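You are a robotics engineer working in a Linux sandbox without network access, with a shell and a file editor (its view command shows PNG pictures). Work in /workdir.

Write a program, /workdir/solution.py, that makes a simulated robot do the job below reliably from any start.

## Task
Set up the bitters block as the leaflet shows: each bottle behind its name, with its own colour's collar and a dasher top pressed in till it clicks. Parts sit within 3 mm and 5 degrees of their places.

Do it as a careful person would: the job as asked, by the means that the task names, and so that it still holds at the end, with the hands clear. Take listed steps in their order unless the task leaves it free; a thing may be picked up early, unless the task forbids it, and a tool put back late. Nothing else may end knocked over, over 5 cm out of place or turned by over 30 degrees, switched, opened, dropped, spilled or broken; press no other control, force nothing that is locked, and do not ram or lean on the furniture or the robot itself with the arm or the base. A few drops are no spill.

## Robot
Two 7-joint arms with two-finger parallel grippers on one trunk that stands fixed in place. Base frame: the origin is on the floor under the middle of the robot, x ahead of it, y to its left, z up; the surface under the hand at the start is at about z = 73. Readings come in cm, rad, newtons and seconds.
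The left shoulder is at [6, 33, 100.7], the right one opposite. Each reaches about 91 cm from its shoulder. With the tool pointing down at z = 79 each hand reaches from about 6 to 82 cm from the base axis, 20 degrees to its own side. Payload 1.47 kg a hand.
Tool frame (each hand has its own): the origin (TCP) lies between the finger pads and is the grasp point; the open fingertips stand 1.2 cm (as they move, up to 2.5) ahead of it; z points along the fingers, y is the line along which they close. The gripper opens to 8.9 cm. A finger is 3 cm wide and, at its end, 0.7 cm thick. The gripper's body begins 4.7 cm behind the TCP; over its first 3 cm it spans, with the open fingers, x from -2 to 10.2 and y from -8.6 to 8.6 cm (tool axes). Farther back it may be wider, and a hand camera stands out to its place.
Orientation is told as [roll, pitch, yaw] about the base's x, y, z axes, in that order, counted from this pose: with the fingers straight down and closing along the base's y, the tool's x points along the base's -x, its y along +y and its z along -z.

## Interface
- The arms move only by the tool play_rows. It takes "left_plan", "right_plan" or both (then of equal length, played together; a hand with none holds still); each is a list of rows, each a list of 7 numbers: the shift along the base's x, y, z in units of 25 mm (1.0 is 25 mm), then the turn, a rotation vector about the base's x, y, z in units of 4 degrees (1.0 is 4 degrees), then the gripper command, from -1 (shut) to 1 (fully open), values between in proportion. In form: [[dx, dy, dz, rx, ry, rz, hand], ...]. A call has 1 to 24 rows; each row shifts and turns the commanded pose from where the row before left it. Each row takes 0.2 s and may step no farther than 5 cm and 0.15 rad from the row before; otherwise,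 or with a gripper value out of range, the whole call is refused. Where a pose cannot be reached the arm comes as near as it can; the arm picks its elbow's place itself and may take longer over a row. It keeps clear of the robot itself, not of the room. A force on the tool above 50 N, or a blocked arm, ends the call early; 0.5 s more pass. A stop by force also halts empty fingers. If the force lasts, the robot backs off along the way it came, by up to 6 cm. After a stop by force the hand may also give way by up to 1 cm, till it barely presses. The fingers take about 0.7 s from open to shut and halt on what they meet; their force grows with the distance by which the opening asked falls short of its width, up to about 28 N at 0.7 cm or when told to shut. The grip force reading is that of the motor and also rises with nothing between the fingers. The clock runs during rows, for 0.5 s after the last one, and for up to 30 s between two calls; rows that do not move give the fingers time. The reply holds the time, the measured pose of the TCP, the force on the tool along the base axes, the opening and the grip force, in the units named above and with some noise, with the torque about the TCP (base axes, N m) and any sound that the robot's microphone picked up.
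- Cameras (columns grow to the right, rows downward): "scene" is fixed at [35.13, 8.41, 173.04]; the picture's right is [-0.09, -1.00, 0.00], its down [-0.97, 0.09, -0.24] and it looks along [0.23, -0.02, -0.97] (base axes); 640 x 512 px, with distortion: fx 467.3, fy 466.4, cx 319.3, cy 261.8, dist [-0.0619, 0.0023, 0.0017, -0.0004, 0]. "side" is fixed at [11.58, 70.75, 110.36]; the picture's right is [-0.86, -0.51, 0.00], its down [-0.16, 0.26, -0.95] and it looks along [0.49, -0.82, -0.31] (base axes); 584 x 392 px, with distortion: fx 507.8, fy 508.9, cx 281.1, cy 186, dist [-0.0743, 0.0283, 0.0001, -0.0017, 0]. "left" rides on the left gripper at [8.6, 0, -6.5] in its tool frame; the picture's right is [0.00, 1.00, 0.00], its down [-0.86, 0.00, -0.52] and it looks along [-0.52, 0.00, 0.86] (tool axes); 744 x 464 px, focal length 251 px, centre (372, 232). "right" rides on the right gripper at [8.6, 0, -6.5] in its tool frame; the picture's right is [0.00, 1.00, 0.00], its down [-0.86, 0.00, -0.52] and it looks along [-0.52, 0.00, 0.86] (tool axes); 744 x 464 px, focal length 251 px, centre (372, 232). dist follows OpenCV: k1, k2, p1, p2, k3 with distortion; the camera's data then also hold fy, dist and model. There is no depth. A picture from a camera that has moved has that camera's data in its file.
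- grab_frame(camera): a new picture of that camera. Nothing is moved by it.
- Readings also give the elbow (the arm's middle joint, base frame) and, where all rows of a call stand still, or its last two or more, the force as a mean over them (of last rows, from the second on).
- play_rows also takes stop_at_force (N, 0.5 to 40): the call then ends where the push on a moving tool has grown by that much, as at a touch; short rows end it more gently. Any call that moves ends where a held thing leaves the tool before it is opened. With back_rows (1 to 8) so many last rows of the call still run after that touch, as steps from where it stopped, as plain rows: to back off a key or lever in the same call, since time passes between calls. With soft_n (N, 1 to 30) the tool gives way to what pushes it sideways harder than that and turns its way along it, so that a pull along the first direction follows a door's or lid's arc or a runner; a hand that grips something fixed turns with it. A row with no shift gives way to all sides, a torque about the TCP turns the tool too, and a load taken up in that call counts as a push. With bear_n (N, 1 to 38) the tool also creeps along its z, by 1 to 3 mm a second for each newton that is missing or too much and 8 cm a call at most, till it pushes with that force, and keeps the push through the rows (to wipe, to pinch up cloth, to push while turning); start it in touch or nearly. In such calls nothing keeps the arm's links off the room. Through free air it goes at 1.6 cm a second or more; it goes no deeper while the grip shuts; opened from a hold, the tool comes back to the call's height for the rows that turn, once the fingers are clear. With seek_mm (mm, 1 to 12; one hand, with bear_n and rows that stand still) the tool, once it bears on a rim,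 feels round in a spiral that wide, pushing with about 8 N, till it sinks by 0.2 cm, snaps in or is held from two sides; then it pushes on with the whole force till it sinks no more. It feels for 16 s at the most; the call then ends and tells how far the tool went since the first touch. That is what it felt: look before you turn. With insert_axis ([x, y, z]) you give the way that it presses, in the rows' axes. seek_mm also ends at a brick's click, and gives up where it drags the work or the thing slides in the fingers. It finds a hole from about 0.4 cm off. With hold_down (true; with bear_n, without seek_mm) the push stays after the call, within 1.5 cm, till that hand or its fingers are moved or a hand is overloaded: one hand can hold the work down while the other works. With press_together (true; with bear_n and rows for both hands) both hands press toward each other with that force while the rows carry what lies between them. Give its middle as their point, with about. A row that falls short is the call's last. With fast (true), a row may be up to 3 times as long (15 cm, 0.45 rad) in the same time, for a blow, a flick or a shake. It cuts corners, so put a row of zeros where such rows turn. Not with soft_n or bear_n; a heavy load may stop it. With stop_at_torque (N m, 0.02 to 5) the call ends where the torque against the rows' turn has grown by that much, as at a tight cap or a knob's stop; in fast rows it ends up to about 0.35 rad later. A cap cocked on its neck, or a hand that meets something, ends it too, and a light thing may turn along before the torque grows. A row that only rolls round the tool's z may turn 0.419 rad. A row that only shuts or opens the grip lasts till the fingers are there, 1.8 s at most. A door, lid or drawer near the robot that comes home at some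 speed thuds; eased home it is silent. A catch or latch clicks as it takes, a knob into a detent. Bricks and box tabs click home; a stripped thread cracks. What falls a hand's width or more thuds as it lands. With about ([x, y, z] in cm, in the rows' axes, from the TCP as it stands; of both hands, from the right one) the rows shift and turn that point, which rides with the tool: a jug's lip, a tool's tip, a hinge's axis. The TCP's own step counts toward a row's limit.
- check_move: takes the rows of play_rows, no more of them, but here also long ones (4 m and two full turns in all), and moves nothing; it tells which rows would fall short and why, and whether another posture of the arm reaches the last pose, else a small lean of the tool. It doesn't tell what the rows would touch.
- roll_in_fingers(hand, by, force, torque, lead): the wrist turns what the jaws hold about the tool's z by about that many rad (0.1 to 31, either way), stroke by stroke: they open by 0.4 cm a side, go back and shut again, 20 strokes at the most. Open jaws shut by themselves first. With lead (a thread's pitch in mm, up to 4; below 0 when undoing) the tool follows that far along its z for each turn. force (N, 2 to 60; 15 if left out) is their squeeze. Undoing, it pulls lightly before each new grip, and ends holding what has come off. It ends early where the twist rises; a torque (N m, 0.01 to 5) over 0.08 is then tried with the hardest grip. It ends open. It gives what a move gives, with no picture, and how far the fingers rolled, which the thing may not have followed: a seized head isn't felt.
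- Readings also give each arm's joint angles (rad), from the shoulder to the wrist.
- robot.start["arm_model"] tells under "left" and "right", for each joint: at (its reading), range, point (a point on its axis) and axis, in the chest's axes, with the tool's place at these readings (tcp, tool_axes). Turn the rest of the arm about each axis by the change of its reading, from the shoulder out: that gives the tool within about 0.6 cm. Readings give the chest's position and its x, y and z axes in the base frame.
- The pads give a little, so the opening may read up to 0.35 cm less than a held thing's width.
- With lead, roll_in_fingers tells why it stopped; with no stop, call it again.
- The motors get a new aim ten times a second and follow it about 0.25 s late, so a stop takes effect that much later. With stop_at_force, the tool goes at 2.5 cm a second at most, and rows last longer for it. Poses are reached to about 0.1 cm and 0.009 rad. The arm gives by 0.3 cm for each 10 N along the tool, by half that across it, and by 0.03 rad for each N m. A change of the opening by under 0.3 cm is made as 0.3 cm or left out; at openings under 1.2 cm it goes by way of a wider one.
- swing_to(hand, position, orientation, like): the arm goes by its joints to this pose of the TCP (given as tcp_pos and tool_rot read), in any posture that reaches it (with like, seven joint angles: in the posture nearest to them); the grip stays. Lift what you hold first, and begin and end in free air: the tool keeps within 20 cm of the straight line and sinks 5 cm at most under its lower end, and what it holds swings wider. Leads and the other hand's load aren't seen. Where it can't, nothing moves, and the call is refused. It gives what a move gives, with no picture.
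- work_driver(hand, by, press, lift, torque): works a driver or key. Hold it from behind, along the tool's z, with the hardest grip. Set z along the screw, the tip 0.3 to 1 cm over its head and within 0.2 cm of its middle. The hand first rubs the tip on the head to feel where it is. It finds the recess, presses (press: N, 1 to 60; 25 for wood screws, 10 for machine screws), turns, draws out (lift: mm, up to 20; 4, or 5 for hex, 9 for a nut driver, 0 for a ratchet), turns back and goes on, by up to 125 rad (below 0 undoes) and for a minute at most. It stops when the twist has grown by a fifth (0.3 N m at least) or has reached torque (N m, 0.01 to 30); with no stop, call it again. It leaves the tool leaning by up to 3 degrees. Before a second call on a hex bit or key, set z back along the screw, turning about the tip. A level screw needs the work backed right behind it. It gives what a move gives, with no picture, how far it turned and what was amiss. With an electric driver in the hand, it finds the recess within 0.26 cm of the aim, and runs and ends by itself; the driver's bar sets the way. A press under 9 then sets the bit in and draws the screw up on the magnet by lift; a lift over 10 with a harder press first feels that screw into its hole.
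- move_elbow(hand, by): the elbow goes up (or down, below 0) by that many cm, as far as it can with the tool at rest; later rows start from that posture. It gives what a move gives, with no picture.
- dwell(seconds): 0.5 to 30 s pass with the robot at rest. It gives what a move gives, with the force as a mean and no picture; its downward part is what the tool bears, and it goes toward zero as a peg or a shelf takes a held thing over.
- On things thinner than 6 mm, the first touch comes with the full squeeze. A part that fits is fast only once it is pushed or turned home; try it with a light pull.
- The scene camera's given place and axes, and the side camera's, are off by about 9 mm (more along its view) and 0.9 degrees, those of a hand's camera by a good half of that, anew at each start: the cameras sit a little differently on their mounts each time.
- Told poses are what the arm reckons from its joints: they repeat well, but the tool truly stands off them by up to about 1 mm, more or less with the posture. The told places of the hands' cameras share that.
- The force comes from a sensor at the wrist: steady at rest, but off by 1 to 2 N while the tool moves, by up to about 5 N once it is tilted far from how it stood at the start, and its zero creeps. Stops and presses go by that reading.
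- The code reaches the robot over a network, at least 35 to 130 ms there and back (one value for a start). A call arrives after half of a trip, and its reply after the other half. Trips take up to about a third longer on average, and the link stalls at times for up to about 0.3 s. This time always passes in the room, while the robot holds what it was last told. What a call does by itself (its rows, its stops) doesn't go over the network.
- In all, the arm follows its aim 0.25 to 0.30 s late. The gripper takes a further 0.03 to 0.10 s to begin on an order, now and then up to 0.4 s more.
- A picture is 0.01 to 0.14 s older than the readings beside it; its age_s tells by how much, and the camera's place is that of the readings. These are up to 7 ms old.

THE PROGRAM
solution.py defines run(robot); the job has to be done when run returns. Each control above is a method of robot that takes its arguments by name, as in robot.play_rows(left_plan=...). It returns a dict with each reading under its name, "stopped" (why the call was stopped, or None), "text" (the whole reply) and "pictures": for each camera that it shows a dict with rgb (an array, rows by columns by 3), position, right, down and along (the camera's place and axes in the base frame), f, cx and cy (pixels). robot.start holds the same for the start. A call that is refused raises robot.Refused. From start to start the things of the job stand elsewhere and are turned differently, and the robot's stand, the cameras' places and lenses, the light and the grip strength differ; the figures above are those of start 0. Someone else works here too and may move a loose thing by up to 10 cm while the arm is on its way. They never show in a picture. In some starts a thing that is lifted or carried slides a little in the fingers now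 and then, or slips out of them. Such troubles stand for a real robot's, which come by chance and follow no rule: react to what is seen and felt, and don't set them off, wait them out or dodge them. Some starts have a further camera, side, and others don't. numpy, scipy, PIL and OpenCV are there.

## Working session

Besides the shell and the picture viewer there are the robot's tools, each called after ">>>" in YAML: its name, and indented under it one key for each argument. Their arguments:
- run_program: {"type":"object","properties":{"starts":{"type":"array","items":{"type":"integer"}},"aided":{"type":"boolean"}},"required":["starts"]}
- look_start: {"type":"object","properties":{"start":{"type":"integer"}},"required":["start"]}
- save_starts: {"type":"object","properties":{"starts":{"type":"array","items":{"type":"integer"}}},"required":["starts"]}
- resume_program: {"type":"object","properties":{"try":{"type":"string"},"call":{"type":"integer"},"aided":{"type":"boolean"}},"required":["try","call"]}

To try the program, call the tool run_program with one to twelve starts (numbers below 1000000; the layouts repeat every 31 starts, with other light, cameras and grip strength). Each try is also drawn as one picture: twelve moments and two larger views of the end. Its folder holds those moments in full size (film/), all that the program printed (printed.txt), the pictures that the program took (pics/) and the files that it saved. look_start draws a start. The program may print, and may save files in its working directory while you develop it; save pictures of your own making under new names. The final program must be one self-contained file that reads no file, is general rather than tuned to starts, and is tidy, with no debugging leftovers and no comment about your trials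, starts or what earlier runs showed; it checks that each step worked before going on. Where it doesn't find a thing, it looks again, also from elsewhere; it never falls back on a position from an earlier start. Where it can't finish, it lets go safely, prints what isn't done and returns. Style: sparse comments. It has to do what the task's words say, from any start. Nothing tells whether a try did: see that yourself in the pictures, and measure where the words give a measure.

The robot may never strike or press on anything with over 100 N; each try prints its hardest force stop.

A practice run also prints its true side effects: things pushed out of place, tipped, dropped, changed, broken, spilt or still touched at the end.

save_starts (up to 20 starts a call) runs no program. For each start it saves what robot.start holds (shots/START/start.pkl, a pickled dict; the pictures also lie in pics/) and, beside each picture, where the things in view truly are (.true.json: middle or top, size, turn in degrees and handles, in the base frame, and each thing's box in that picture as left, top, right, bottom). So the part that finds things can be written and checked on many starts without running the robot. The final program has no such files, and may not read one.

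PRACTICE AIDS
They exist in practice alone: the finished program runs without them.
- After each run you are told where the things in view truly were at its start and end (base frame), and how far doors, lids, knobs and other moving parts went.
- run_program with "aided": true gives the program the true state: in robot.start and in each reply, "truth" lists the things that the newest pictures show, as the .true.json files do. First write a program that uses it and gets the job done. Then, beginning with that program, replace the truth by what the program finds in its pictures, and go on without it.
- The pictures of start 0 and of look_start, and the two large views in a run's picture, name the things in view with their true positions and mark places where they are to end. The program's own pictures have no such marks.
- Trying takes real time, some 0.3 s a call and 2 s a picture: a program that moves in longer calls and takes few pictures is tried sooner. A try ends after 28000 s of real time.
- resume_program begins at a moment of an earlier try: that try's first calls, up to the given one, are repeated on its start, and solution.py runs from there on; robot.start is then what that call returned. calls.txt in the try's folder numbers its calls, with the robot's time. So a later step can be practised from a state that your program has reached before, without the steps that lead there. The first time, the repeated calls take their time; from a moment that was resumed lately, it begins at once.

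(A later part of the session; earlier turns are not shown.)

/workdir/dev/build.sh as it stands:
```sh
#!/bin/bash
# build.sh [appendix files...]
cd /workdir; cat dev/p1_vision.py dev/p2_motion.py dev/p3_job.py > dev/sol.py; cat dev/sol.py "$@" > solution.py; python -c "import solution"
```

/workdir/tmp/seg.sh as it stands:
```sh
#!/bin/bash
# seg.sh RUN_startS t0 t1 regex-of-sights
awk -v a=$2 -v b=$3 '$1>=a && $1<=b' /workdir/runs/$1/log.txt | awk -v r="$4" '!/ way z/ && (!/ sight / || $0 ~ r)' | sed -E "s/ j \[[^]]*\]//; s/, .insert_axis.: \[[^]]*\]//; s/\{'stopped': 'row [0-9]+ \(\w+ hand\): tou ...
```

>>> run_program:
  starts: [130,131,132,133,134,135,136,137,138,139,140,141]

```text
start 130: the program ran to its end; ended at 444 s after 265 calls; force stops 0; side effects: none; picture: runs/023_start130/film.png
truly, at the start (base frame, cm): bitters block middle [64.7, 4.2, 75.0], turned -82.0 degrees; red dasher bottle middle [59.1, -17.2, 78.7], turned 104.0 degrees; red collar middle [45.4, 12.7, 73.6], turned -90.0 degrees; orange dasher bottle middle [74.0, 25.0, 78.7], turned -179.0 degrees; orange collar middle [39.1, 17.4, 73.6], turned 32.0 degrees; green dasher bottle middle [65.6, 29.0, 78.7], turned -55.0 degrees; green collar middle [52.9, 12.3, 73.6], turned -111.0 degrees; blue dasher bottle middle [67.5, -17.7, 78.7], turned -11.0 degrees; blue collar middle [39.0, 10.0, 73.6], turned -121.0 degrees; dasher top middle [41.8, 1.2, 75.7], turned -76.0 degrees; dasher top middle [42.9, -3.5, 75.7], turned -76.0 degrees; dasher top middle [44.1, -8.2, 75.7], turned -76.0 degrees; dasher top middle [45.3, -12.8, 75.7], turned -76.0 degrees; dasher drying rack middle [43.5, -5.8, 74.0], turned -76.0 degrees; tree arm middle [51.7, -33.4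, 73.8], turned -88.0 degrees; tree arm middle [60.1, -33.3, 73.8], turned -93.0 degrees
truly, at the end (base frame, cm): bitters block middle [64.7, 4.2, 75.0], turned -82.0 degrees; red dasher bottle middle [63.1, 15.2, 80.1], turned 161.0 degrees; red collar middle [63.1, 15.2, 83.6], turned -62.0 degrees; orange dasher bottle middle [64.2, 7.8, 80.1], turned -179.0 degrees; orange collar middle [64.2, 7.8, 83.6], turned 61.0 degrees; green dasher bottle middle [65.2, 0.4, 80.1], turned -115.0 degrees; green collar middle [65.2, 0.4, 83.6], turned -171.0 degrees; blue dasher bottle middle [66.3, -6.8, 80.1], turned 12.0 degrees; blue collar middle [66.3, -6.8, 83.6], turned 147.0 degrees; dasher top middle [63.1, 15.2, 86.5], turned -140.0 degrees; dasher top middle [64.2, 7.8, 86.5], turned -153.0 degrees; dasher top middle [65.2, 0.4, 86.5], turned -140.0 degrees; dasher top middle [66.3, -6.8, 86.5], turned -141.0 degrees; tree arm middle [51.4, -49.2, 73.8], turned -91.0 degrees; tree arm middle [51.7, -33.4, 73.8], turned -88.0 degrees; tree arm middle [60.6, -49.1, 73.8], turned -87.0 degrees
The bitters block is set up.

start 131: the program ran to its end; ended at 466 s after 267 calls; force stops 0; side effects: none; picture: runs/023_start131/film.png
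truly, at the start (base frame, cm): bitters block middle [64.3, -5.2, 75.0], turned -66.0 degrees; red dasher bottle middle [57.3, -27.2, 78.7], turned -80.0 degrees; red collar middle [44.0, -4.6, 73.6], turned -81.0 degrees; orange dasher bottle middle [69.6, 20.5, 78.7], turned -60.0 degrees; orange collar middle [38.2, 5.7, 73.6], turned -24.0 degrees; green dasher bottle middle [61.5, 20.5, 78.7], turned -14.0 degrees; green collar middle [50.7, 4.7, 73.6], turned -86.0 degrees; blue dasher bottle middle [72.2, -29.9, 78.7], turned -39.0 degrees; blue collar middle [45.3, 9.6, 73.6], turned -126.0 degrees; dasher top middle [49.7, -12.2, 75.7], turned -91.0 degrees; dasher top middle [49.6, -17.0, 75.7], turned -91.0 degrees; dasher top middle [49.5, -21.8, 75.7], turned -91.0 degrees; dasher top middle [49.5, -26.6, 75.7], turned -91.0 degrees; dasher drying rack middle [49.6, -19.4, 74.0], turned -91.0 degrees; tree arm middle [51.7, -43.4, 73.8], turned -88.0 degrees; tree arm middle [60.1, -43.3, 73.8], turned -93.0 degrees
truly, at the end (base frame, cm): bitters block middle [64.3, -5.2, 75.0], turned -66.0 degrees; red dasher bottle middle [59.7, 5.0, 80.1], turned -20.0 degrees; red collar middle [59.7, 5.0, 83.6], turned -5.0 degrees; orange dasher bottle middle [62.8, -1.8, 80.1], turned -119.0 degrees; orange collar middle [62.8, -1.8, 83.6], turned 37.0 degrees; green dasher bottle middle [65.8, -8.6, 80.1], turned -74.0 degrees; green collar middle [65.7, -8.6, 83.6], turned -131.0 degrees; blue dasher bottle middle [68.9, -15.3, 80.1], turned -23.0 degrees; blue collar middle [68.9, -15.2, 83.6], turned 129.0 degrees; dasher top middle [59.7, 5.0, 86.5], turned -154.0 degrees; dasher top middle [62.8, -1.8, 86.5], turned -151.0 degrees; dasher top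 middle [65.8, -8.6, 86.5], turned -46.0 degrees; dasher top middle [68.9, -15.3, 86.5], turned -122.0 degrees; tree arm middle [51.7, -43.4, 73.8], turned -88.0 degrees; tree arm middle [60.1, -43.3, 73.8], turned -93.0 degrees; tree arm middle [51.4, -59.2, 73.8], turned -91.0 degrees
The bitters block is set up.

start 132: the program ran to its end; ended at 453 s after 275 calls; force stops 0; side effects: none; picture: runs/023_start132/film.png
truly, at the start (base frame, cm): bitters block middle [71.5, -5.7, 75.0], turned -69.0 degrees; red dasher bottle middle [63.8, -30.6, 78.7], turned 131.0 degrees; red collar middle [50.6, 4.7, 73.6], turned -108.0 degrees; orange dasher bottle middle [74.8, 20.2, 78.7], turned -33.0 degrees; orange collar middle [54.5, 18.4, 73.6], turned -141.0 degrees; green dasher bottle middle [62.9, 15.3, 78.7], turned -45.0 degrees; green collar middle [51.6, -0.8, 73.6], turned -72.0 degrees; blue dasher bottle middle [75.8, -30.6, 78.7], turned 11.0 degrees; blue collar middle [48.9, 10.3, 73.6], turned -92.0 degrees; dasher top middle [52.1, -9.7, 75.7], turned -116.0 degrees; dasher top middle [50.0, -14.0, 75.7], turned -116.0 degrees; dasher top middle [47.9, -18.3, 75.7], turned -116.0 degrees; dasher top middle [45.7, -22.6, 75.7], turned -116.0 degrees; dasher drying rack middle [48.9, -16.2, 74.0], turned -116.0 degrees; tree arm middle [56.7, -43.3, 73.8], turned -88.0 degrees
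truly, at the end (base frame, cm): bitters block middle [71.5, -5.7, 75.0], turned -69.0 degrees; red dasher bottle middle [67.6, 4.8, 80.1], turned 116.0 degrees; red collar middle [67.7, 4.7, 83.6], turned -168.0 degrees; orange dasher bottle middle [70.2, -2.2, 80.1], turned -49.0 degrees; orange collar middle [70.2, -2.3, 83.6], turned 172.0 degrees; green dasher bottle middle [72.9, -9.1, 80.1], turned -65.0 degrees; green collar middle [72.9, -9.2, 83.6], turned -148.0 degrees; blue dasher bottle middle [75.5, -16.1, 80.1], turned 21.0 degrees; blue collar middle [75.5, -16.1, 83.6], turned 174.0 degrees; dasher top middle [67.6, 4.8, 86.5], turned -179.0 degrees; dasher top middle [70.2, -2.2, 86.5], turned -178.0 degrees; dasher top middle [72.9, -9.1, 86.5], turned 165.0 degrees; dasher top middle [75.5, -16.1, 86.5], turned 180.0 degrees; tree arm middle [56.7, -43.3, 73.8], turned -88.0 degrees; tree arm middle [65.1, -43.3, 73.8], turned -93.0 degrees; tree arm middle [56.4, -59.2, 73.8], turned -91.0 degrees
The bitters block is set up.

start 133: the program ran to its end; ended at 454 s after 265 calls; force stops 0; side effects: none; picture: runs/023_start133/film.png
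truly, at the start (base frame, cm): bitters block middle [66.2, -1.9, 75.0], turned -96.0 degrees; red dasher bottle middle [50.8, -18.1, 78.7], turned -66.0 degrees; red collar middle [56.5, 10.1, 73.6], turned 170.0 degrees; orange dasher bottle middle [72.7, 22.4, 78.7], turned -55.0 degrees; orange collar middle [40.8, 19.8, 73.6], turned -100.0 degrees; green dasher bottle middle [64.2, 20.3, 78.7], turned -64.0 degrees; green collar middle [56.9, -8.2, 73.6], turned -99.0 degrees; blue dasher bottle middle [68.4, -27.2, 78.7], turned -38.0 degrees; blue collar middle [47.6, 15.9, 73.6], turned 136.0 degrees; dasher top middle [39.5, 7.4, 75.7], turned -75.0 degrees; dasher top middle [40.7, 2.7, 75.7], turned -75.0 degrees; dasher top middle [41.9, -1.9, 75.7], turned -75.0 degrees; dasher top middle [43.1, -6.6, 75.7], turned -75.0 degrees; dasher drying rack middle [41.3, 0.4, 74.0], turned -75.0 degrees; tree arm middle [51.7, -38.4, 73.8], turned -88.0 degrees; tree arm middle [60.1, -38.3, 73.8], turned -93.0 degrees
truly, at the end (base frame, cm): bitters block middle [66.2, -1.9, 75.0], turned -96.0 degrees; red dasher bottle middle [67.4, 9.1, 80.1], turned 9.0 degrees; red collar middle [67.4, 9.1, 83.6], turned -130.0 degrees; orange dasher bottle middle [66.6, 1.7, 80.1], turned -90.0 degrees; orange collar middle [66.6, 1.7, 83.6], turned -178.0 degrees; green dasher bottle middle [65.8, -5.6, 80.1], turned -51.0 degrees; green collar middle [65.8, -5.7, 83.6], turned -86.0 degrees; blue dasher bottle middle [65.1, -12.9, 80.1], turned -24.0 degrees; blue collar middle [65.0, -13.0, 83.6], turned -179.0 degrees; dasher top middle [67.4, 9.1, 86.5], turned -153.0 degrees; dasher top middle [66.6, 1.7, 86.5], turned -154.0 degrees; dasher top middle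 [65.8, -5.6, 86.5], turned -150.0 degrees; dasher top middle [65.1, -12.9, 86.5], turned -16.0 degrees; tree arm middle [51.7, -38.4, 73.8], turned -88.0 degrees; tree arm middle [60.1, -38.3, 73.8], turned -93.0 degrees; tree arm middle [51.4, -54.2, 73.8], turned -91.0 degrees
The bitters block is set up.

start 134: the program ran to its end; ended at 454 s after 263 calls; force stops 0; side effects: none; picture: runs/023_start134/film.png
truly, at the start (base frame, cm): bitters block middle [72.7, -1.3, 75.0], turned -86.0 degrees; red dasher bottle middle [61.9, -14.7, 78.7], turned -98.0 degrees; red collar middle [63.9, 15.6, 73.6], turned -74.0 degrees; orange dasher bottle middle [75.0, 25.5, 78.7], turned -74.0 degrees; orange collar middle [51.9, 24.0, 73.6], turned -93.0 degrees; green dasher bottle middle [61.8, 23.7, 78.7], turned 123.0 degrees; green collar middle [53.2, 7.0, 73.6], turned 164.0 degrees; blue dasher bottle middle [72.0, -26.4, 78.7], turned -50.0 degrees; blue collar middle [47.2, 8.0, 73.6], turned -57.0 degrees; dasher top middle [53.2, -6.1, 75.7], turned -99.0 degrees; dasher top middle [52.4, -10.8, 75.7], turned -99.0 degrees; dasher top middle [51.7, -15.5, 75.7], turned -99.0 degrees; dasher top middle [50.9, -20.3, 75.7], turned -99.0 degrees; tree arm middle [56.7, -38.4, 73.8], turned -88.0 degrees; tree arm middle [65.0, -38.4, 73.8], turned -93.0 degrees; dasher drying rack middle [52.1, -13.2, 74.0], turned -99.0 degrees
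truly, at the end (base frame, cm): bitters block middle [72.7, -1.3, 75.0], turned -86.0 degrees; red dasher bottle middle [72.0, 9.7, 80.1], turned -68.0 degrees; red collar middle [72.0, 9.7, 83.6], turned -59.0 degrees; orange dasher bottle middle [72.6, 2.3, 80.1], turned -103.0 degrees; orange collar middle [72.5, 2.3, 83.6], turned -78.0 degrees; green dasher bottle middle [73.1, -5.1, 80.1], turned 152.0 degrees; green collar middle [73.0, -5.1, 83.6], turned 103.0 degrees; blue dasher bottle middle [73.4, -12.5, 80.1], turned -23.0 degrees; blue collar middle [73.5, -12.5, 83.6], turned -28.0 degrees; dasher top middle [72.0, 9.7, 86.5], turned -9.0 degrees; dasher top middle [72.6, 2.3, 86.5], turned -23.0 degrees; dasher top middle [73.1, -5.1, 86.5], turned -40.0 degrees; dasher top middle [73.4, -12.5, 86.5], turned -42.0 degrees; tree arm middle [56.7, -38.4, 73.8], turned -88.0 degrees; tree arm middle [56.4, -54.2, 73.8], turned -91.0 degrees; tree arm middle [65.0, -38.4, 73.8], turned -93.0 degrees
The bitters block is set up.

start 135: the program ran to its end; ended at 474 s after 278 calls; force stops 0; side effects: none; picture: runs/023_start135/film.png
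truly, at the start (base frame, cm): bitters block middle [63.3, -3.2, 75.0], turned -90.0 degrees; red dasher bottle middle [58.9, -24.0, 78.7], turned -86.0 degrees; red collar middle [46.0, 8.8, 73.6], turned -96.0 degrees; orange dasher bottle middle [73.0, 21.0, 78.7], turned -77.0 degrees; orange collar middle [49.1, 24.2, 73.6], turned -68.0 degrees; green dasher bottle middle [63.6, 23.3, 78.7], turned -44.0 degrees; green collar middle [55.4, 6.7, 73.6], turned -88.0 degrees; blue dasher bottle middle [66.3, -27.8, 78.7], turned -15.0 degrees; blue collar middle [57.0, 16.3, 73.6], turned -114.0 degrees; dasher top middle [50.7, -7.1, 75.7], turned -109.0 degrees; dasher top middle [49.1, -11.7, 75.7], turned -109.0 degrees; dasher top middle [47.5, -16.2, 75.7], turned -109.0 degrees; dasher top middle [46.0, -20.7, 75.7], turned -109.0 degrees; dasher drying rack middle [48.3, -13.9, 74.0], turned -109.0 degrees; tree arm middle [51.7, -38.4, 73.8], turned -88.0 degrees; tree arm middle [60.1, -38.3, 73.8], turned -93.0 degrees
truly, at the end (base frame, cm): bitters block middle [63.3, -3.2, 75.0], turned -90.0 degrees; red dasher bottle middle [63.4, 7.9, 80.1], turned -31.0 degrees; red collar middle [63.4, 7.8, 83.6], turned -174.0 degrees; orange dasher bottle middle [63.4, 0.5, 80.1], turned -90.0 degrees; orange collar middle [63.4, 0.5, 83.6], turned -55.0 degrees; green dasher bottle middle [63.4, -6.9, 80.1], turned -30.0 degrees; green collar middle [63.4, -6.8, 83.6], turned -88.0 degrees; blue dasher bottle middle [63.3, -14.3, 80.1], turned -6.0 degrees; blue collar middle [63.3, -14.3, 83.6], turned 137.0 degrees; dasher top middle [63.4, 7.9, 86.5], turned -172.0 degrees; dasher top middle [63.4, 0.5, 86.5], turned -169.0 degrees; dasher top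 middle [63.4, -6.9, 86.5], turned 175.0 degrees; dasher top middle [63.3, -14.3, 86.5], turned -50.0 degrees; tree arm middle [51.7, -38.4, 73.8], turned -88.0 degrees; tree arm middle [60.1, -38.3, 73.8], turned -93.0 degrees; tree arm middle [51.4, -54.2, 73.8], turned -91.0 degrees
The bitters block is set up.

start 136: the program ran to its end; ended at 460 s after 277 calls; force stops 0; side effects: none; picture: runs/023_start136/film.png
truly, at the start (base frame, cm): bitters block middle [65.7, 10.5, 75.0], turned -104.0 degrees; red dasher bottle middle [52.8, -15.9, 78.7], turned -75.0 degrees; red collar middle [47.5, 20.1, 73.6], turned -109.0 degrees; orange dasher bottle middle [68.6, 34.4, 78.7], turned -49.0 degrees; orange collar middle [38.5, 28.6, 73.6], turned -112.0 degrees; green dasher bottle middle [59.5, 35.1, 78.7], turned -31.0 degrees; green collar middle [53.6, 15.9, 73.6], turned 133.0 degrees; blue dasher bottle middle [64.9, -11.2, 78.7], turned -114.0 degrees; blue collar middle [51.1, 31.8, 73.6], turned -109.0 degrees; dasher top middle [49.3, 5.7, 75.7], turned -103.0 degrees; dasher top middle [48.2, 1.0, 75.7], turned -103.0 degrees; dasher top middle [47.1, -3.6, 75.7], turned -103.0 degrees; dasher top middle [46.0, -8.3, 75.7], turned -103.0 degrees; dasher drying rack middle [47.7, -1.3, 74.0], turned -103.0 degrees; tree arm middle [51.7, -28.4, 73.8], turned -88.0 degrees; tree arm middle [60.1, -28.3, 73.8], turned -93.0 degrees
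truly, at the end (base frame, cm): bitters block middle [65.7, 10.5, 75.0], turned -104.0 degrees; red dasher bottle middle [68.5, 21.3, 80.1], turned -1.0 degrees; red collar middle [68.5, 21.3, 83.6], turned -50.0 degrees; orange dasher bottle middle [66.7, 14.0, 80.1], turned -79.0 degrees; orange collar middle [66.7, 14.0, 83.6], turned 143.0 degrees; green dasher bottle middle [64.9, 6.9, 80.1], turned -121.0 degrees; green collar middle [64.9, 6.9, 83.6], turned 37.0 degrees; blue dasher bottle middle [63.0, -0.2, 80.1], turned -133.0 degrees; blue collar middle [63.0, -0.2, 83.6], turned 129.0 degrees; dasher top middle [68.5, 21.3, 86.5], turned -15.0 degrees; dasher top middle [66.7, 14.0, 86.5], turned -42.0 degrees; dasher top middle [64.9, 6.9, 86.5], turned -31.0 degrees; dasher top middle [63.0, -0.2, 86.5], turned -29.0 degrees; tree arm middle [51.4, -44.2, 73.8], turned -91.0 degrees; tree arm middle [60.6, -44.1, 73.8], turned -87.0 degrees; tree arm middle [51.7, -28.4, 73.8], turned -88.0 degrees
Trouble: the blue collar is not in the fingers.
The bitters block is set up.

start 137: the program ran to its end; ended at 675 s after 417 calls; force stops 0; side effects: none; picture: runs/023_start137/film.png
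truly, at the start (base frame, cm): bitters block middle [68.1, -9.7, 75.0], turned -105.0 degrees; red dasher bottle middle [63.0, -31.0, 78.7], turned -88.0 degrees; red collar middle [56.1, 0.4, 73.6], turned -94.0 degrees; orange dasher bottle middle [75.6, 15.9, 78.7], turned -53.0 degrees; orange collar middle [48.1, 2.5, 73.6], turned 140.0 degrees; green dasher bottle middle [64.9, 15.2, 78.7], turned -11.0 degrees; green collar middle [53.1, -19.8, 73.6], turned -78.0 degrees; blue dasher bottle middle [71.6, -34.3, 78.7], turned -169.0 degrees; blue collar middle [53.3, 10.0, 73.6], turned -110.0 degrees; dasher top middle [45.7, -7.4, 75.7], turned -83.0 degrees; dasher top middle [46.3, -12.2, 75.7], turned -83.0 degrees; dasher top middle [46.9, -17.0, 75.7], turned -83.0 degrees; dasher top middle [47.5, -21.7, 75.7], turned -83.0 degrees; dasher drying rack middle [46.6, -14.6, 74.0], turned -83.0 degrees; tree arm middle [56.7, -48.3, 73.8], turned -88.0 degrees; tree arm middle [65.1, -48.3, 73.8], turned -93.0 degrees
truly, at the end (base frame, cm): bitters block middle [68.1, -9.7, 75.0], turned -105.0 degrees; red dasher bottle middle [71.1, 1.0, 80.1], turned -88.0 degrees; red collar middle [71.1, 1.0, 83.6], turned -154.0 degrees; orange dasher bottle middle [69.1, -6.1, 80.1], turned -105.0 degrees; orange collar middle [69.1, -6.1, 83.6], turned -82.0 degrees; green dasher bottle middle [67.2, -13.2, 80.1], turned 20.0 degrees; green collar middle [67.2, -13.2, 83.6], turned -106.0 degrees; blue dasher bottle middle [65.3, -20.4, 80.1], turned -138.0 degrees; blue collar middle [65.3, -20.3, 83.6], turned -154.0 degrees; dasher top middle [71.1, 1.0, 86.5], turned -143.0 degrees; dasher top middle [69.1, -6.1, 86.5], turned -35.0 degrees; dasher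 top middle [67.2, -13.2, 86.5], turned -8.0 degrees; dasher top middle [65.3, -20.4, 86.5], turned -21.0 degrees; tree arm middle [56.7, -48.3, 73.8], turned -88.0 degrees; tree arm middle [65.1, -48.3, 73.8], turned -93.0 degrees; tree arm middle [56.4, -64.2, 73.8], turned -91.0 degrees
Trouble: the orange collar did not go in.
Trouble: the orange collar did not go in.
Trouble: the orange collar did not go in.
The bitters block is set up.

start 138: the program ran to its end; ended at 457 s after 270 calls; force stops 0; side effects: none; picture: runs/023_start138/film.png
truly, at the start (base frame, cm): bitters block middle [66.9, 4.8, 75.0], turned -79.0 degrees; red dasher bottle middle [62.8, -16.8, 78.7], turned 91.0 degrees; red collar middle [49.9, 14.0, 73.6], turned -175.0 degrees; orange dasher bottle middle [71.7, 26.0, 78.7], turned -78.0 degrees; orange collar middle [52.0, 30.9, 73.6], turned 21.0 degrees; green dasher bottle middle [60.9, 30.7, 78.7], turned -53.0 degrees; green collar middle [55.5, 15.9, 73.6], turned -76.0 degrees; blue dasher bottle middle [72.3, -17.8, 78.7], turned -50.0 degrees; blue collar middle [49.8, 21.8, 73.6], turned -101.0 degrees; dasher top middle [47.7, 5.8, 75.7], turned -96.0 degrees; dasher top middle [47.2, 1.1, 75.7], turned -96.0 degrees; dasher top middle [46.7, -3.7, 75.7], turned -96.0 degrees; dasher top middle [46.2, -8.5, 75.7], turned -96.0 degrees; dasher drying rack middle [46.9, -1.3, 74.0], turned -96.0 degrees; tree arm middle [56.7, -33.3, 73.8], turned -88.0 degrees
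truly, at the end (base frame, cm): bitters block middle [66.9, 4.8, 75.0], turned -79.0 degrees; red dasher bottle middle [64.8, 15.7, 80.1], turned 72.0 degrees; red collar middle [64.7, 15.7, 83.6], turned -135.0 degrees; orange dasher bottle middle [66.2, 8.4, 80.1], turned -96.0 degrees; orange collar middle [66.2, 8.4, 83.6], turned -41.0 degrees; green dasher bottle middle [67.7, 1.2, 80.1], turned -39.0 degrees; green collar middle [67.7, 1.2, 83.6], turned -151.0 degrees; blue dasher bottle middle [69.2, -6.1, 80.1], turned -22.0 degrees; blue collar middle [69.2, -6.1, 83.6], turned -86.0 degrees; dasher top middle [64.8, 15.7, 86.5], turned -150.0 degrees; dasher top middle [66.2, 8.4, 86.5], turned -172.0 degrees; dasher top middle [67.7, 1.2, 86.5], turned -159.0 degrees; dasher top middle [69.2, -6.1, 86.5], turned -39.0 degrees; tree arm middle [56.4, -49.2, 73.8], turned -91.0 degrees; tree arm middle [56.7, -33.3, 73.8], turned -88.0 degrees; tree arm middle [65.6, -49.1, 73.8], turned -87.0 degrees
The bitters block is set up.

start 139: the program ran to its end; ended at 444 s after 265 calls; force stops 0; side effects: none; picture: runs/023_start139/film.png
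truly, at the start (base frame, cm): bitters block middle [64.9, -0.4, 75.0], turned -96.0 degrees; red dasher bottle middle [59.7, -21.8, 78.7], turned 98.0 degrees; red collar middle [52.3, 9.7, 73.6], turned -59.0 degrees; orange dasher bottle middle [76.7, 23.3, 78.7], turned -84.0 degrees; orange collar middle [45.6, 21.6, 73.6], turned -114.0 degrees; green dasher bottle middle [67.8, 23.4, 78.7], turned -76.0 degrees; green collar middle [47.6, 2.1, 73.6], turned -150.0 degrees; blue dasher bottle middle [67.7, -22.2, 78.7], turned 35.0 degrees; blue collar middle [43.4, 11.4, 73.6], turned -72.0 degrees; dasher top middle [45.3, -5.0, 75.7], turned -92.0 degrees; dasher top middle [45.1, -9.8, 75.7], turned -92.0 degrees; dasher top middle [45.0, -14.6, 75.7], turned -92.0 degrees; dasher top middle [44.8, -19.4, 75.7], turned -92.0 degrees; dasher drying rack middle [45.1, -12.2, 74.0], turned -92.0 degrees; tree arm middle [51.7, -38.4, 73.8], turned -88.0 degrees; tree arm middle [60.1, -38.3, 73.8], turned -93.0 degrees
truly, at the end (base frame, cm): bitters block middle [64.9, -0.4, 75.0], turned -96.0 degrees; red dasher bottle middle [66.2, 10.7, 80.1], turned 83.0 degrees; red collar middle [66.2, 10.7, 83.6], turned -103.0 degrees; orange dasher bottle middle [65.3, 3.3, 80.1], turned -84.0 degrees; orange collar middle [65.3, 3.3, 83.6], turned -96.0 degrees; green dasher bottle middle [64.5, -4.1, 80.1], turned -62.0 degrees; green collar middle [64.5, -4.0, 83.6], turned -89.0 degrees; blue dasher bottle middle [63.7, -11.5, 80.1], turned 36.0 degrees; blue collar middle [63.7, -11.5, 83.6], turned -133.0 degrees; dasher top middle [66.2, 10.7, 86.5], turned -152.0 degrees; dasher top middle [65.3, 3.3, 86.5], turned -151.0 degrees; dasher top middle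 [64.5, -4.1, 86.5], turned -151.0 degrees; dasher top middle [63.7, -11.5, 86.5], turned -122.0 degrees; tree arm middle [51.7, -38.4, 73.8], turned -88.0 degrees; tree arm middle [60.1, -38.3, 73.8], turned -93.0 degrees; tree arm middle [51.4, -54.2, 73.8], turned -91.0 degrees
The bitters block is set up.

start 140: the program ran to its end; ended at 475 s after 280 calls; force stops 0; side effects: none; picture: runs/023_start140/film.png
truly, at the start (base frame, cm): bitters block middle [62.8, -7.2, 75.0], turned -81.0 degrees; red dasher bottle middle [60.7, -32.0, 78.7], turned -98.0 degrees; red collar middle [46.2, 3.3, 73.6], turned -100.0 degrees; orange dasher bottle middle [66.5, 17.2, 78.7], turned -92.0 degrees; orange collar middle [50.1, 16.2, 73.6], turned -15.0 degrees; green dasher bottle middle [59.1, 15.4, 78.7], turned -10.0 degrees; green collar middle [52.6, 3.7, 73.6], turned -105.0 degrees; blue dasher bottle middle [68.0, -28.5, 78.7], turned -15.0 degrees; blue collar middle [52.4, -1.8, 73.6], turned -88.0 degrees; dasher top middle [49.4, -11.0, 75.7], turned -84.0 degrees; dasher top middle [50.0, -15.8, 75.7], turned -84.0 degrees; dasher top middle [50.5, -20.6, 75.7], turned -84.0 degrees; dasher top middle [51.1, -25.3, 75.7], turned -84.0 degrees; dasher drying rack middle [50.2, -18.2, 74.0], turned -84.0 degrees; tree arm middle [60.1, -43.3, 73.8], turned -93.0 degrees; tree arm middle [51.7, -43.4, 73.8], turned -88.0 degrees
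truly, at the end (base frame, cm): bitters block middle [62.8, -7.2, 75.0], turned -81.0 degrees; red dasher bottle middle [61.0, 3.8, 80.1], turned -98.0 degrees; red collar middle [61.1, 3.8, 83.6], turned -40.0 degrees; orange dasher bottle middle [62.1, -3.5, 80.1], turned -141.0 degrees; orange collar middle [62.1, -3.5, 83.6], turned -109.0 degrees; green dasher bottle middle [63.3, -10.9, 80.1], turned 17.0 degrees; green collar middle [63.3, -10.9, 83.6], turned -152.0 degrees; blue dasher bottle middle [64.6, -18.1, 80.1], turned 63.0 degrees; blue collar middle [64.6, -18.1, 83.6], turned -147.0 degrees; dasher top middle [61.0, 3.8, 86.5], turned -38.0 degrees; dasher top middle [62.1, -3.5, 86.5], turned -26.0 degrees; dasher top middle [63.3, -10.9, 86.5], turned -41.0 degrees; dasher top middle [64.6, -18.1, 86.5], turned -49.0 degrees; tree arm middle [51.7, -43.4, 73.8], turned -88.0 degrees; tree arm middle [60.1, -43.3, 73.8], turned -93.0 degrees; tree arm middle [51.4, -59.2, 73.8], turned -91.0 degrees
The bitters block is set up.

start 141: the program ran to its end; ended at 452 s after 259 calls; force stops 0; side effects: none; picture: runs/023_start141/film.png
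truly, at the start (base frame, cm): bitters block middle [65.5, -5.8, 75.0], turned -104.0 degrees; red dasher bottle middle [58.2, -26.3, 78.7], turned 178.0 degrees; red collar middle [46.0, 0.3, 73.6], turned -94.0 degrees; orange dasher bottle middle [70.4, 18.5, 78.7], turned -51.0 degrees; orange collar middle [51.3, 6.1, 73.6], turned -77.0 degrees; green dasher bottle middle [56.9, 15.6, 78.7], turned -77.0 degrees; green collar middle [51.8, -6.2, 73.6], turned -23.0 degrees; blue dasher bottle middle [68.3, -28.6, 78.7], turned 155.0 degrees; blue collar middle [38.7, 0.9, 73.6], turned -1.0 degrees; dasher top middle [46.1, -13.4, 75.7], turned -82.0 degrees; dasher top middle [46.8, -18.2, 75.7], turned -82.0 degrees; dasher top middle [47.4, -22.9, 75.7], turned -82.0 degrees; dasher top middle [48.1, -27.7, 75.7], turned -82.0 degrees; dasher drying rack middle [47.1, -20.5, 74.0], turned -82.0 degrees; tree arm middle [51.7, -43.4, 73.8], turned -88.0 degrees; tree arm middle [60.1, -43.3, 73.8], turned -93.0 degrees
truly, at the end (base frame, cm): bitters block middle [65.5, -5.8, 75.0], turned -104.0 degrees; red dasher bottle middle [68.1, 5.0, 80.1], turned -124.0 degrees; red collar middle [68.1, 5.0, 83.6], turned -170.0 degrees; orange dasher bottle middle [66.4, -2.2, 80.1], turned -45.0 degrees; orange collar middle [66.4, -2.2, 83.6], turned -30.0 degrees; green dasher bottle middle [64.7, -9.4, 80.1], turned -122.0 degrees; green collar middle [64.7, -9.4, 83.6], turned 52.0 degrees; blue dasher bottle middle [63.0, -16.6, 80.1], turned 170.0 degrees; blue collar middle [63.0, -16.6, 83.6], turned -2.0 degrees; dasher top middle [68.1, 5.0, 86.5], turned -143.0 degrees; dasher top middle [66.4, -2.2, 86.5], turned -13.0 degrees; dasher top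 middle [64.7, -9.4, 86.5], turned -34.0 degrees; dasher top middle [63.0, -16.6, 86.5], turned -66.0 degrees; tree arm middle [51.7, -43.4, 73.8], turned -88.0 degrees; tree arm middle [60.1, -43.3, 73.8], turned -93.0 degrees; tree arm middle [51.4, -59.2, 73.8], turned -91.0 degrees
The bitters block is set up.
```

```bash
cd /workdir; cp solution.py tmp/final_023.py; d=runs/023_start137; head -3 $d/calls.txt | cut -c1-250; grep -n grab $d/calls.txt | sed -n 24,42p | cut -c1-120; ls $d/pics | grep png | sed -n 28,46p | tr '\n' ' '
```

```text
1 5.4 s play_rows
2 8.2 s play_rows
3 9.8 s swing_to
83:83 161.1 s grab_frame
87:87 168.2 s grab_frame
94:94 177.3 s grab_frame
97:97 182.3 s grab_frame
99:99 184.1 s grab_frame
104:104 193.1 s grab_frame
109:109 201.7 s grab_frame
112:112 207.1 s grab_frame
114:114 208.8 s grab_frame
121:121 220.3 s grab_frame
162:162 278.2 s grab_frame
207:207 340.7 s grab_frame
248:248 399.1 s grab_frame
254:254 405.2 s grab_frame
256:256 409.6 s grab_frame
258:258 413.2 s grab_frame
261:261 422.1 s grab_frame
263:263 423.9 s grab_frame
268:268 432.9 s grab_frame
103_right.png 108_right.png 116_right.png 119_right.png 122_right.png 127_right.png 133_right.png 137_right.png 139_right.png 147_right.png 192_right.png 241_right.png 285_right.png 291_right.png 293_right.png 295_right.png 299_left.png 301_left.png 306_left.png 
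```

```bash
cd /workdir; bash dev/build.sh dev/log.py; rm -f log.txt looks.pkl
```

```text
(no output)
```

>>> run_program:
  starts: [137]
  aided: true

```text
start 137: the program ran to its end; ended at 440 s after 262 calls; force stops 0; side effects: none; picture: runs/024_start137/film.png
truly, at the start (base frame, cm): bitters block middle [68.1, -9.7, 75.0], turned -105.0 degrees; red dasher bottle middle [63.0, -31.0, 78.7], turned -88.0 degrees; red collar middle [56.1, 0.4, 73.6], turned -94.0 degrees; orange dasher bottle middle [75.6, 15.9, 78.7], turned -53.0 degrees; orange collar middle [48.1, 2.5, 73.6], turned 140.0 degrees; green dasher bottle middle [64.9, 15.2, 78.7], turned -11.0 degrees; green collar middle [53.1, -19.8, 73.6], turned -78.0 degrees; blue dasher bottle middle [71.6, -34.3, 78.7], turned -169.0 degrees; blue collar middle [53.3, 10.0, 73.6], turned -110.0 degrees; dasher top middle [45.7, -7.4, 75.7], turned -83.0 degrees; dasher top middle [46.3, -12.2, 75.7], turned -83.0 degrees; dasher top middle [46.9, -17.0, 75.7], turned -83.0 degrees; dasher top middle [47.5, -21.7, 75.7], turned -83.0 degrees; dasher drying rack middle [46.6, -14.6, 74.0], turned -83.0 degrees; tree arm middle [56.7, -48.3, 73.8], turned -88.0 degrees; tree arm middle [65.1, -48.3, 73.8], turned -93.0 degrees
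truly, at the end (base frame, cm): bitters block middle [68.1, -9.7, 75.0], turned -105.0 degrees; red dasher bottle middle [71.1, 1.1, 80.1], turned -85.0 degrees; red collar middle [71.0, 1.1, 83.6], turned -46.0 degrees; orange dasher bottle middle [69.1, -6.1, 80.1], turned -113.0 degrees; orange collar middle [69.1, -6.1, 83.6], turned -175.0 degrees; green dasher bottle middle [67.2, -13.2, 80.1], turned 19.0 degrees; green collar middle [67.2, -13.2, 83.6], turned -107.0 degrees; blue dasher bottle middle [65.3, -20.3, 80.1], turned -136.0 degrees; blue collar middle [65.3, -20.3, 83.6], turned -155.0 degrees; dasher top middle [71.1, 1.1, 86.5], turned -139.0 degrees; dasher top middle [69.1, -6.1, 86.5], turned -142.0 degrees; dasher top middle [67.2, -13.2, 86.5], turned -157.0 degrees; dasher top middle [65.3, -20.3, 86.5], turned -9.0 degrees; tree arm middle [56.7, -48.3, 73.8], turned -88.0 degrees; tree arm middle [65.1, -48.3, 73.8], turned -93.0 degrees; tree arm middle [56.4, -64.2, 73.8], turned -91.0 degrees
The bitters block is set up.
```

```bash
cd /workdir; bash dev/build.sh; md5sum solution.py; r=$(ls runs | tail -1); echo $r; grep -E "SURVEY" runs/$r/log.txt; bash tmp/seg.sh $r 200 440 "orange|block" | grep -v "#" | cut -c1-160
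```

```text
678ec49e948cf7235bccc85c35f028ee  solution.py
024_start137
  29.6 SURVEY left [0.45 0.   0.42] [-0.18  0.53  0.33] (33.5s)
  59.9 SURVEY right [-0.49 -0.34 -0.23] [ 0.28  0.08 -0.09] (27.3s)
 200.9 picked True [-1.1 -0. 2.83]
 206.5 look k=32
 206.5 in hand [-1.16 -0. 2.99] axis [ 0.34 0. -0.94] q ([1.0, 1.0, 0.99, 0.99], 15) err [-0.06 0. -0.17] tilt 0/0
 206.5 sight block 0.58 [68.16 -9.53 73. ] None q ([0.88], 1) err [0.06 0.17 0. ] tilt 0/0
 206.5 sight orange bottle 0.28 [69.06 -6.04 74.4 ] block q ([0.53], 1) err [-0.04 0.06 0. ] tilt 0/0
 213.1 lowered -0.14 [ 0.01 -0.04 -0.14] heading 30 lean 20
 213.1 inserted True
 215.3 look k=33
 215.3 sight block 0.47 [68.17 -9.5 73. ] None q ([0.77], 1) err [0.07 0.2 0. ] tilt 0/0
 215.3 sight orange bottle 0.28 [69.3 -5.91 74.4 ] block q ([0.53], 1) err [0.2 0.19 0. ] tilt 0/0
 215.3 sight orange collar 0.47 [69.22 -5.99 83. ] orange bottle q ([0.81], 1) err [0.12 0.11 0.05] tilt 0/0
 215.3 PLAN green collar to green bottle tilt 0: 0.8 left w 3.08 heading 0 slant 26
 226.6 look k=34
 228.2 look k=35
 232.3 picked True [-1.24 0. 2.77]
 237.2 look k=36
 237.2 in hand [-1.19 -0. 2.67] axis [ 0.44 -0. -0.9 ] q ([0.92, 0.92, 0.92, 0.92], 15) err [-0.05 -0.04 0.07] tilt 0/0
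 237.2 sight block 0.68 [68.03 -9.59 73. ] None q ([0.98], 1) err [-0.07 0.11 0. ] tilt 0/0
 237.2 sight green bottle 0.45 [ 67.14 -13.2 74.4 ] block q ([0.7], 1) err [-0.06 0.1 0. ] tilt 0/0
 243.6 lowered 0.11 [ 0.05 -0.03 0.11] heading -30 lean 26
 243.6 inserted True
 245.7 look k=37
 245.7 sight block 0.70 [68.01 -9.64 73. ] None q ([1.0], 1) err [-0.09 0.06 0. ] tilt 0/0
 245.7 sight green bottle 0.46 [ 67.12 -13.22 74.4 ] block q ([0.71], 1) err [-0.08 0.08 0. ] tilt 0/0
 245.7 PLAN blue collar to blue bottle tilt 0: 0.8 right w 3.08 heading 90 slant 20
 257.3 look k=38
 259.0 look k=39
 263.4 picked True [-1.01 0. 2.86]
 271.1 look k=40
 271.1 in hand [-0.99 0. 2.81] axis [ 0.34 -0. -0.94] q ([0.93, 0.93, 0.93, 0.93], 15) err [0.12 0.03 0.04] tilt 0/0
 271.1 sight block 0.66 [68.15 -9.52 73. ] None q ([0.96], 1) err [0.05 0.18 0. ] tilt 0/0
 271.1 sight blue bottle 0.32 [ 65.36 -20.25 74.4 ] block q ([0.57], 1) err [0.06 0.05 0. ] tilt 0/0
 277.3 lowered 0.05 [0.05 0.02 0.05] heading 45 lean 20
 277.3 inserted True
 279.5 look k=41
 279.5 sight block 0.56 [68.12 -9.53 73. ] None q ([0.86], 1) err [0.02 0.17 0. ] tilt 0/0
 279.5 sight blue bottle 0.38 [ 65.35 -20.29 74.4 ] block q ([0.63], 1) err [0.05 0.01 0. ] tilt 0/0
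 279.5 PLAN red top to red bottle tilt 0: 0.6 right w 2.48 heading 90 slant 20
 283.1 look k=42
 284.6 look k=43
 288.7 picked True [-1.48 -0. 4.18]
 294.4 look k=44
 294.4 in hand [-1.41 -0. 3.98] axis [ 0.34 0. -0.94] q ([0.78, 0.73, 0.69, 0.68], 15) err [0.11 0.08 0.21] tilt 0/0
 294.4 sight block 0.58 [68.22 -9.48 73. ] None q ([0.88], 1) err [0.12 0.22 0. ] tilt 0/0
 294.4 sight red bottle 0.29 [71.13 1.17 74.4 ] block q ([0.54], 1) err [0.03 0.07 0. ] tilt 0/0
 300.1 lowered 0.36 [0.07 0.04 0.36] heading 30 lean 20
 300.1 inserted True
 302.4 look k=45
 302.4 sight block 0.59 [68.08 -9.44 73. ] None q ([0.89], 1) err [-0.02 0.26 0. ] tilt 0/0
 302.4 sight red bottle 0.25 [71.03 1.2 74.4 ] block q ([0.5], 1) err [-0.07 0.1 0. ] tilt 0/0
 303.8 look k=46
 303.8 sight block 0.70 [68.08 -9.55 73. ] None q ([1.0], 1) err [-0.02 0.15 0. ] tilt 0/0
 303.8 sight red bottle 0.37 [71.07 1.17 74.4 ] block q ([0.62], 1) err [-0.03 0.07 0. ] tilt 0/0
 305.1 look k=47
 305.1 sight block 0.70 [68.09 -9.54 73. ] None q ([1.0], 1) err [-0.01 0.16 0. ] tilt 0/0
 305.1 sight red bottle 0.43 [71.11 1.21 74.4 ] block q ([0.68], 1) err [0.01 0.11 0. ] tilt 0/0
 317.5 pressed True
 317.5 PLAN orange top to orange bottle tilt 0: 0.6 right w 2.48 heading 90 slant 20
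 321.5 look k=48
 321.5 sight orange top 0.39 [ 46.35 -12.09 73.6 ] rack q ([0.69], 1) err [ 0.05 0.11 -0. ] tilt 0/0
 323.2 look k=49
 323.2 sight orange top 0.27 [ 46.41 -12.09 73.6 ] rack q ([0.57], 1) err [ 0.11 0.11 -0. ] tilt 0/0
 327.9 picked True [-1.47 0. 4.1 ]
 333.4 look k=50
 333.4 in hand [-1.41 0. 3.93] axis [ 0.34 -0. -0.94] q ([0.78, 0.78, 0.78, 0.78], 15) err [0.14 0. 0.22] tilt 0/0
 333.4 sight block 0.57 [68.17 -9.48 73. ] None q ([0.87], 1) err [0.07 0.22 0. ] tilt 0/0
 333.4 sight orange bottle 0.41 [69.11 -5.97 74.4 ] block q ([0.66], 1) err [0.01 0.13 0. ] tilt 0/0
 339.1 lowered 0.33 [ 0.04 -0.07 0.33] heading 30 lean 20
 339.1 inserted True
 341.2 look k=51
 341.2 sight block 0.55 [68.19 -9.45 73. ] None q ([0.85], 1) err [0.09 0.25 0. ] tilt 0/0
 341.2 sight orange bottle 0.24 [69.01 -6.02 74.4 ] block q ([0.49], 1) err [-0.09 0.08 0. ] tilt 0/0
 341.2 sight orange top 0.25 [69.04 -6.05 84.4 ] orange bottle q ([0.55], 1) err [-0.06 0.05 -0.1 ] tilt 0/0
 343.0 look k=52
 343.0 sight block 0.68 [68.17 -9.56 73. ] None q ([0.98], 1) err [0.07 0.14 0. ] tilt 0/0
 343.0 sight orange bottle 0.32 [69.17 -5.91 74.4 ] block q ([0.57], 1) err [0.07 0.19 0. ] tilt 0/0
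 343.0 sight orange top 0.13 [69.25 -5.95 84.4 ] orange bottle q ([0.43], 1) err [ 0.15 0.15 -0.1 ] tilt 0/0
 344.9 look k=53
 344.9 sight block 0.70 [68.14 -9.53 73. ] None q ([1.0], 1) err [0.04 0.17 0. ] tilt 0/0
 344.9 sight orange bottle 0.40 [69.17 -5.91 74.4 ] block q ([0.65], 1) err [0.07 0.19 0. ] tilt 0/0
 344.9 sight orange top 0.18 [69.23 -6.01 84.4 ] orange bottle q ([0.48], 1) err [ 0.13 0.09 -0.1 ] tilt 0/0
 356.5 pressed True
 356.5 PLAN green top to green bottle tilt 0: 0.7 right w 2.48 heading 90 slant 20
 359.9 look k=54
 361.6 look k=55
 365.6 picked True [-1.49 0. 4.07]
 371.2 look k=56
 371.2 in hand [-1.42 0. 3.87] axis [ 0.34 -0. -0.94] q ([0.77, 0.7, 0.7, 0.7], 15) err [ 0.11 -0.02 0.22] tilt 0/0
 371.2 sight block 0.46 [68.15 -9.5 73. ] None q ([0.76], 1) err [0.05 0.2 0. ] tilt 0/0
 371.2 sight green bottle 0.35 [ 67.29 -13.14 74.4 ] block q ([0.6], 1) err [0.09 0.16 0. ] tilt 0/0
 376.7 lowered 0.35 [ 0.08 -0.04 0.35] heading 15 lean 20
 376.7 inserted True
 378.9 look k=57
 378.9 sight block 0.44 [68.18 -9.53 73. ] None q ([0.74], 1) err [0.08 0.17 0. ] tilt 0/0
 378.9 sight green bottle 0.59 [ 67.17 -13.19 74.4 ] block q ([0.84], 1) err [-0.03 0.11 0. ] tilt 0/0
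 381.9 look k=58
 381.9 sight block 0.41 [68.13 -9.49 73. ] None q ([0.71], 1) err [0.03 0.21 0. ] tilt 0/0
 381.9 sight green bottle 0.48 [ 67.19 -13.12 74.4 ] block q ([0.73], 1) err [-0.01 0.18 0. ] tilt 0/0
 383.1 look k=59
 383.1 sight block 0.42 [68.17 -9.56 73. ] None q ([0.72], 1) err [0.07 0.14 0. ] tilt 0/0
 383.1 sight green bottle 0.52 [ 67.17 -13.2 74.4 ] block q ([0.77], 1) err [-0.03 0.1 0. ] tilt 0/0
 397.1 pressed True
 397.1 PLAN blue top to blue bottle tilt 0: 0.8 right w 2.48 heading -45 slant 20
 401.1 look k=60
 402.8 look k=61
 405.9 picked True [-1.51 -0. 4.1 ]
 411.8 look k=62
 411.8 in hand [-1.52 -0. 4.13] axis [ 0.34 0. -0.94] q ([0.76, 0.76, 0.73, 0.72], 15) err [-0. -0.05 0.02] tilt 0/0
 411.8 sight block 0.52 [68.09 -9.53 73. ] None q ([0.82], 1) err [-0.01 0.17 0. ] tilt 0/0
 411.8 sight blue bottle 0.27 [ 65.12 -20.36 74.4 ] block q ([0.52], 1) err [-0.18 -0.06 0. ] tilt 0/0
 416.9 lowered 0.15 [ 0.05 -0.02 0.15] heading 30 lean 20
 416.9 inserted True
 419.1 look k=63
 419.1 sight block 0.38 [68.11 -9.46 73. ] None q ([0.68], 1) err [0.01 0.24 0. ] tilt 0/0
 419.1 sight blue bottle 0.51 [ 65.25 -20.25 74.4 ] block q ([0.76], 1) err [-0.05 0.05 0. ] tilt 0/0
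 421.4 look k=64
 421.4 sight block 0.30 [68.14 -9.5 73. ] None q ([0.6], 1) err [0.04 0.2 0. ] tilt 0/0
 421.4 sight blue bottle 0.63 [ 65.29 -20.24 74.4 ] block q ([0.88], 1) err [-0.01 0.06 0. ] tilt 0/0
 421.4 sight block 0.29 [68.14 -9.5 73. ] None q ([0.59], 1) err [0.04 0.2 0. ] tilt 0/0
 422.6 look k=65
 422.6 sight block 0.20 [68.14 -9.54 73. ] None q ([0.5], 1) err [0.04 0.16 0. ] tilt 0/0
 422.6 sight blue bottle 0.56 [ 65.24 -20.29 74.4 ] block q ([0.81], 1) err [-0.06 0.01 0. ] tilt 0/0
 437.3 pressed True
```

```bash
cd /workdir; md5sum solution.py tmp/final_023.py; python - <<'E'
import cv2,json,numpy as np
out=[]
for n in ('139','147','192','241','285','291'):
    f=f'runs/023_start137/pics/{n}_right.png'; a=cv2.imread(f); p=json.load(open(f[:-3]+'json'))
    R=np.c_[p['right'],p['down'],p['along']]; q=(np.array([69.1,-6.1,84.4])-p['position'])@R
    print(n,p['position'],np.round(p['along'],2),q[:2]/q[2]*p['f']+(p['cx'],p['cy']))
    c=a[110:400,272:472][::-1,::-1]; c=cv2.resize(c,None,fx=2,fy=2,interpolation=cv2.INTER_CUBIC); c=np.ascontiguousarray(np.clip(c*1.3,0,255).astype(np.uint8)); cv2.putText(c,n,(4,20),0,.7,(0,255,255),2); out.append(c)
cv2.imwrite('tmp/m0.png',np.vstack([np.hstack(out[:3]),np.hstack(out[3:])]))
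E
```

```text
678ec49e948cf7235bccc85c35f028ee  solution.py
678ec49e948cf7235bccc85c35f028ee  tmp/final_023.py
139 [53.71, 1.11, 88.59] [-0.19  0.05 -0.98] [ 1291.28983384 -4905.58059962]
147 [70.93, -4.8, 101.18] [-0.17 -0.1  -0.98] [374.85643462 216.19873938]
192 [71.26, -6.3, 101.41] [-0.18  0.05 -0.98] [376.98677024 215.4159713 ]
241 [69.64, -3.84, 100.87] [-0.05 -0.19 -0.98] [373.86792173 218.20205355]
285 [54.05, 5.94, 86.26] [-0.   -0.19 -0.98] [1295.98313553  931.87653293]
291 [53.94, 5.9, 99.38] [-0.   -0.19 -0.98] [595.5619628  364.69215566]
```

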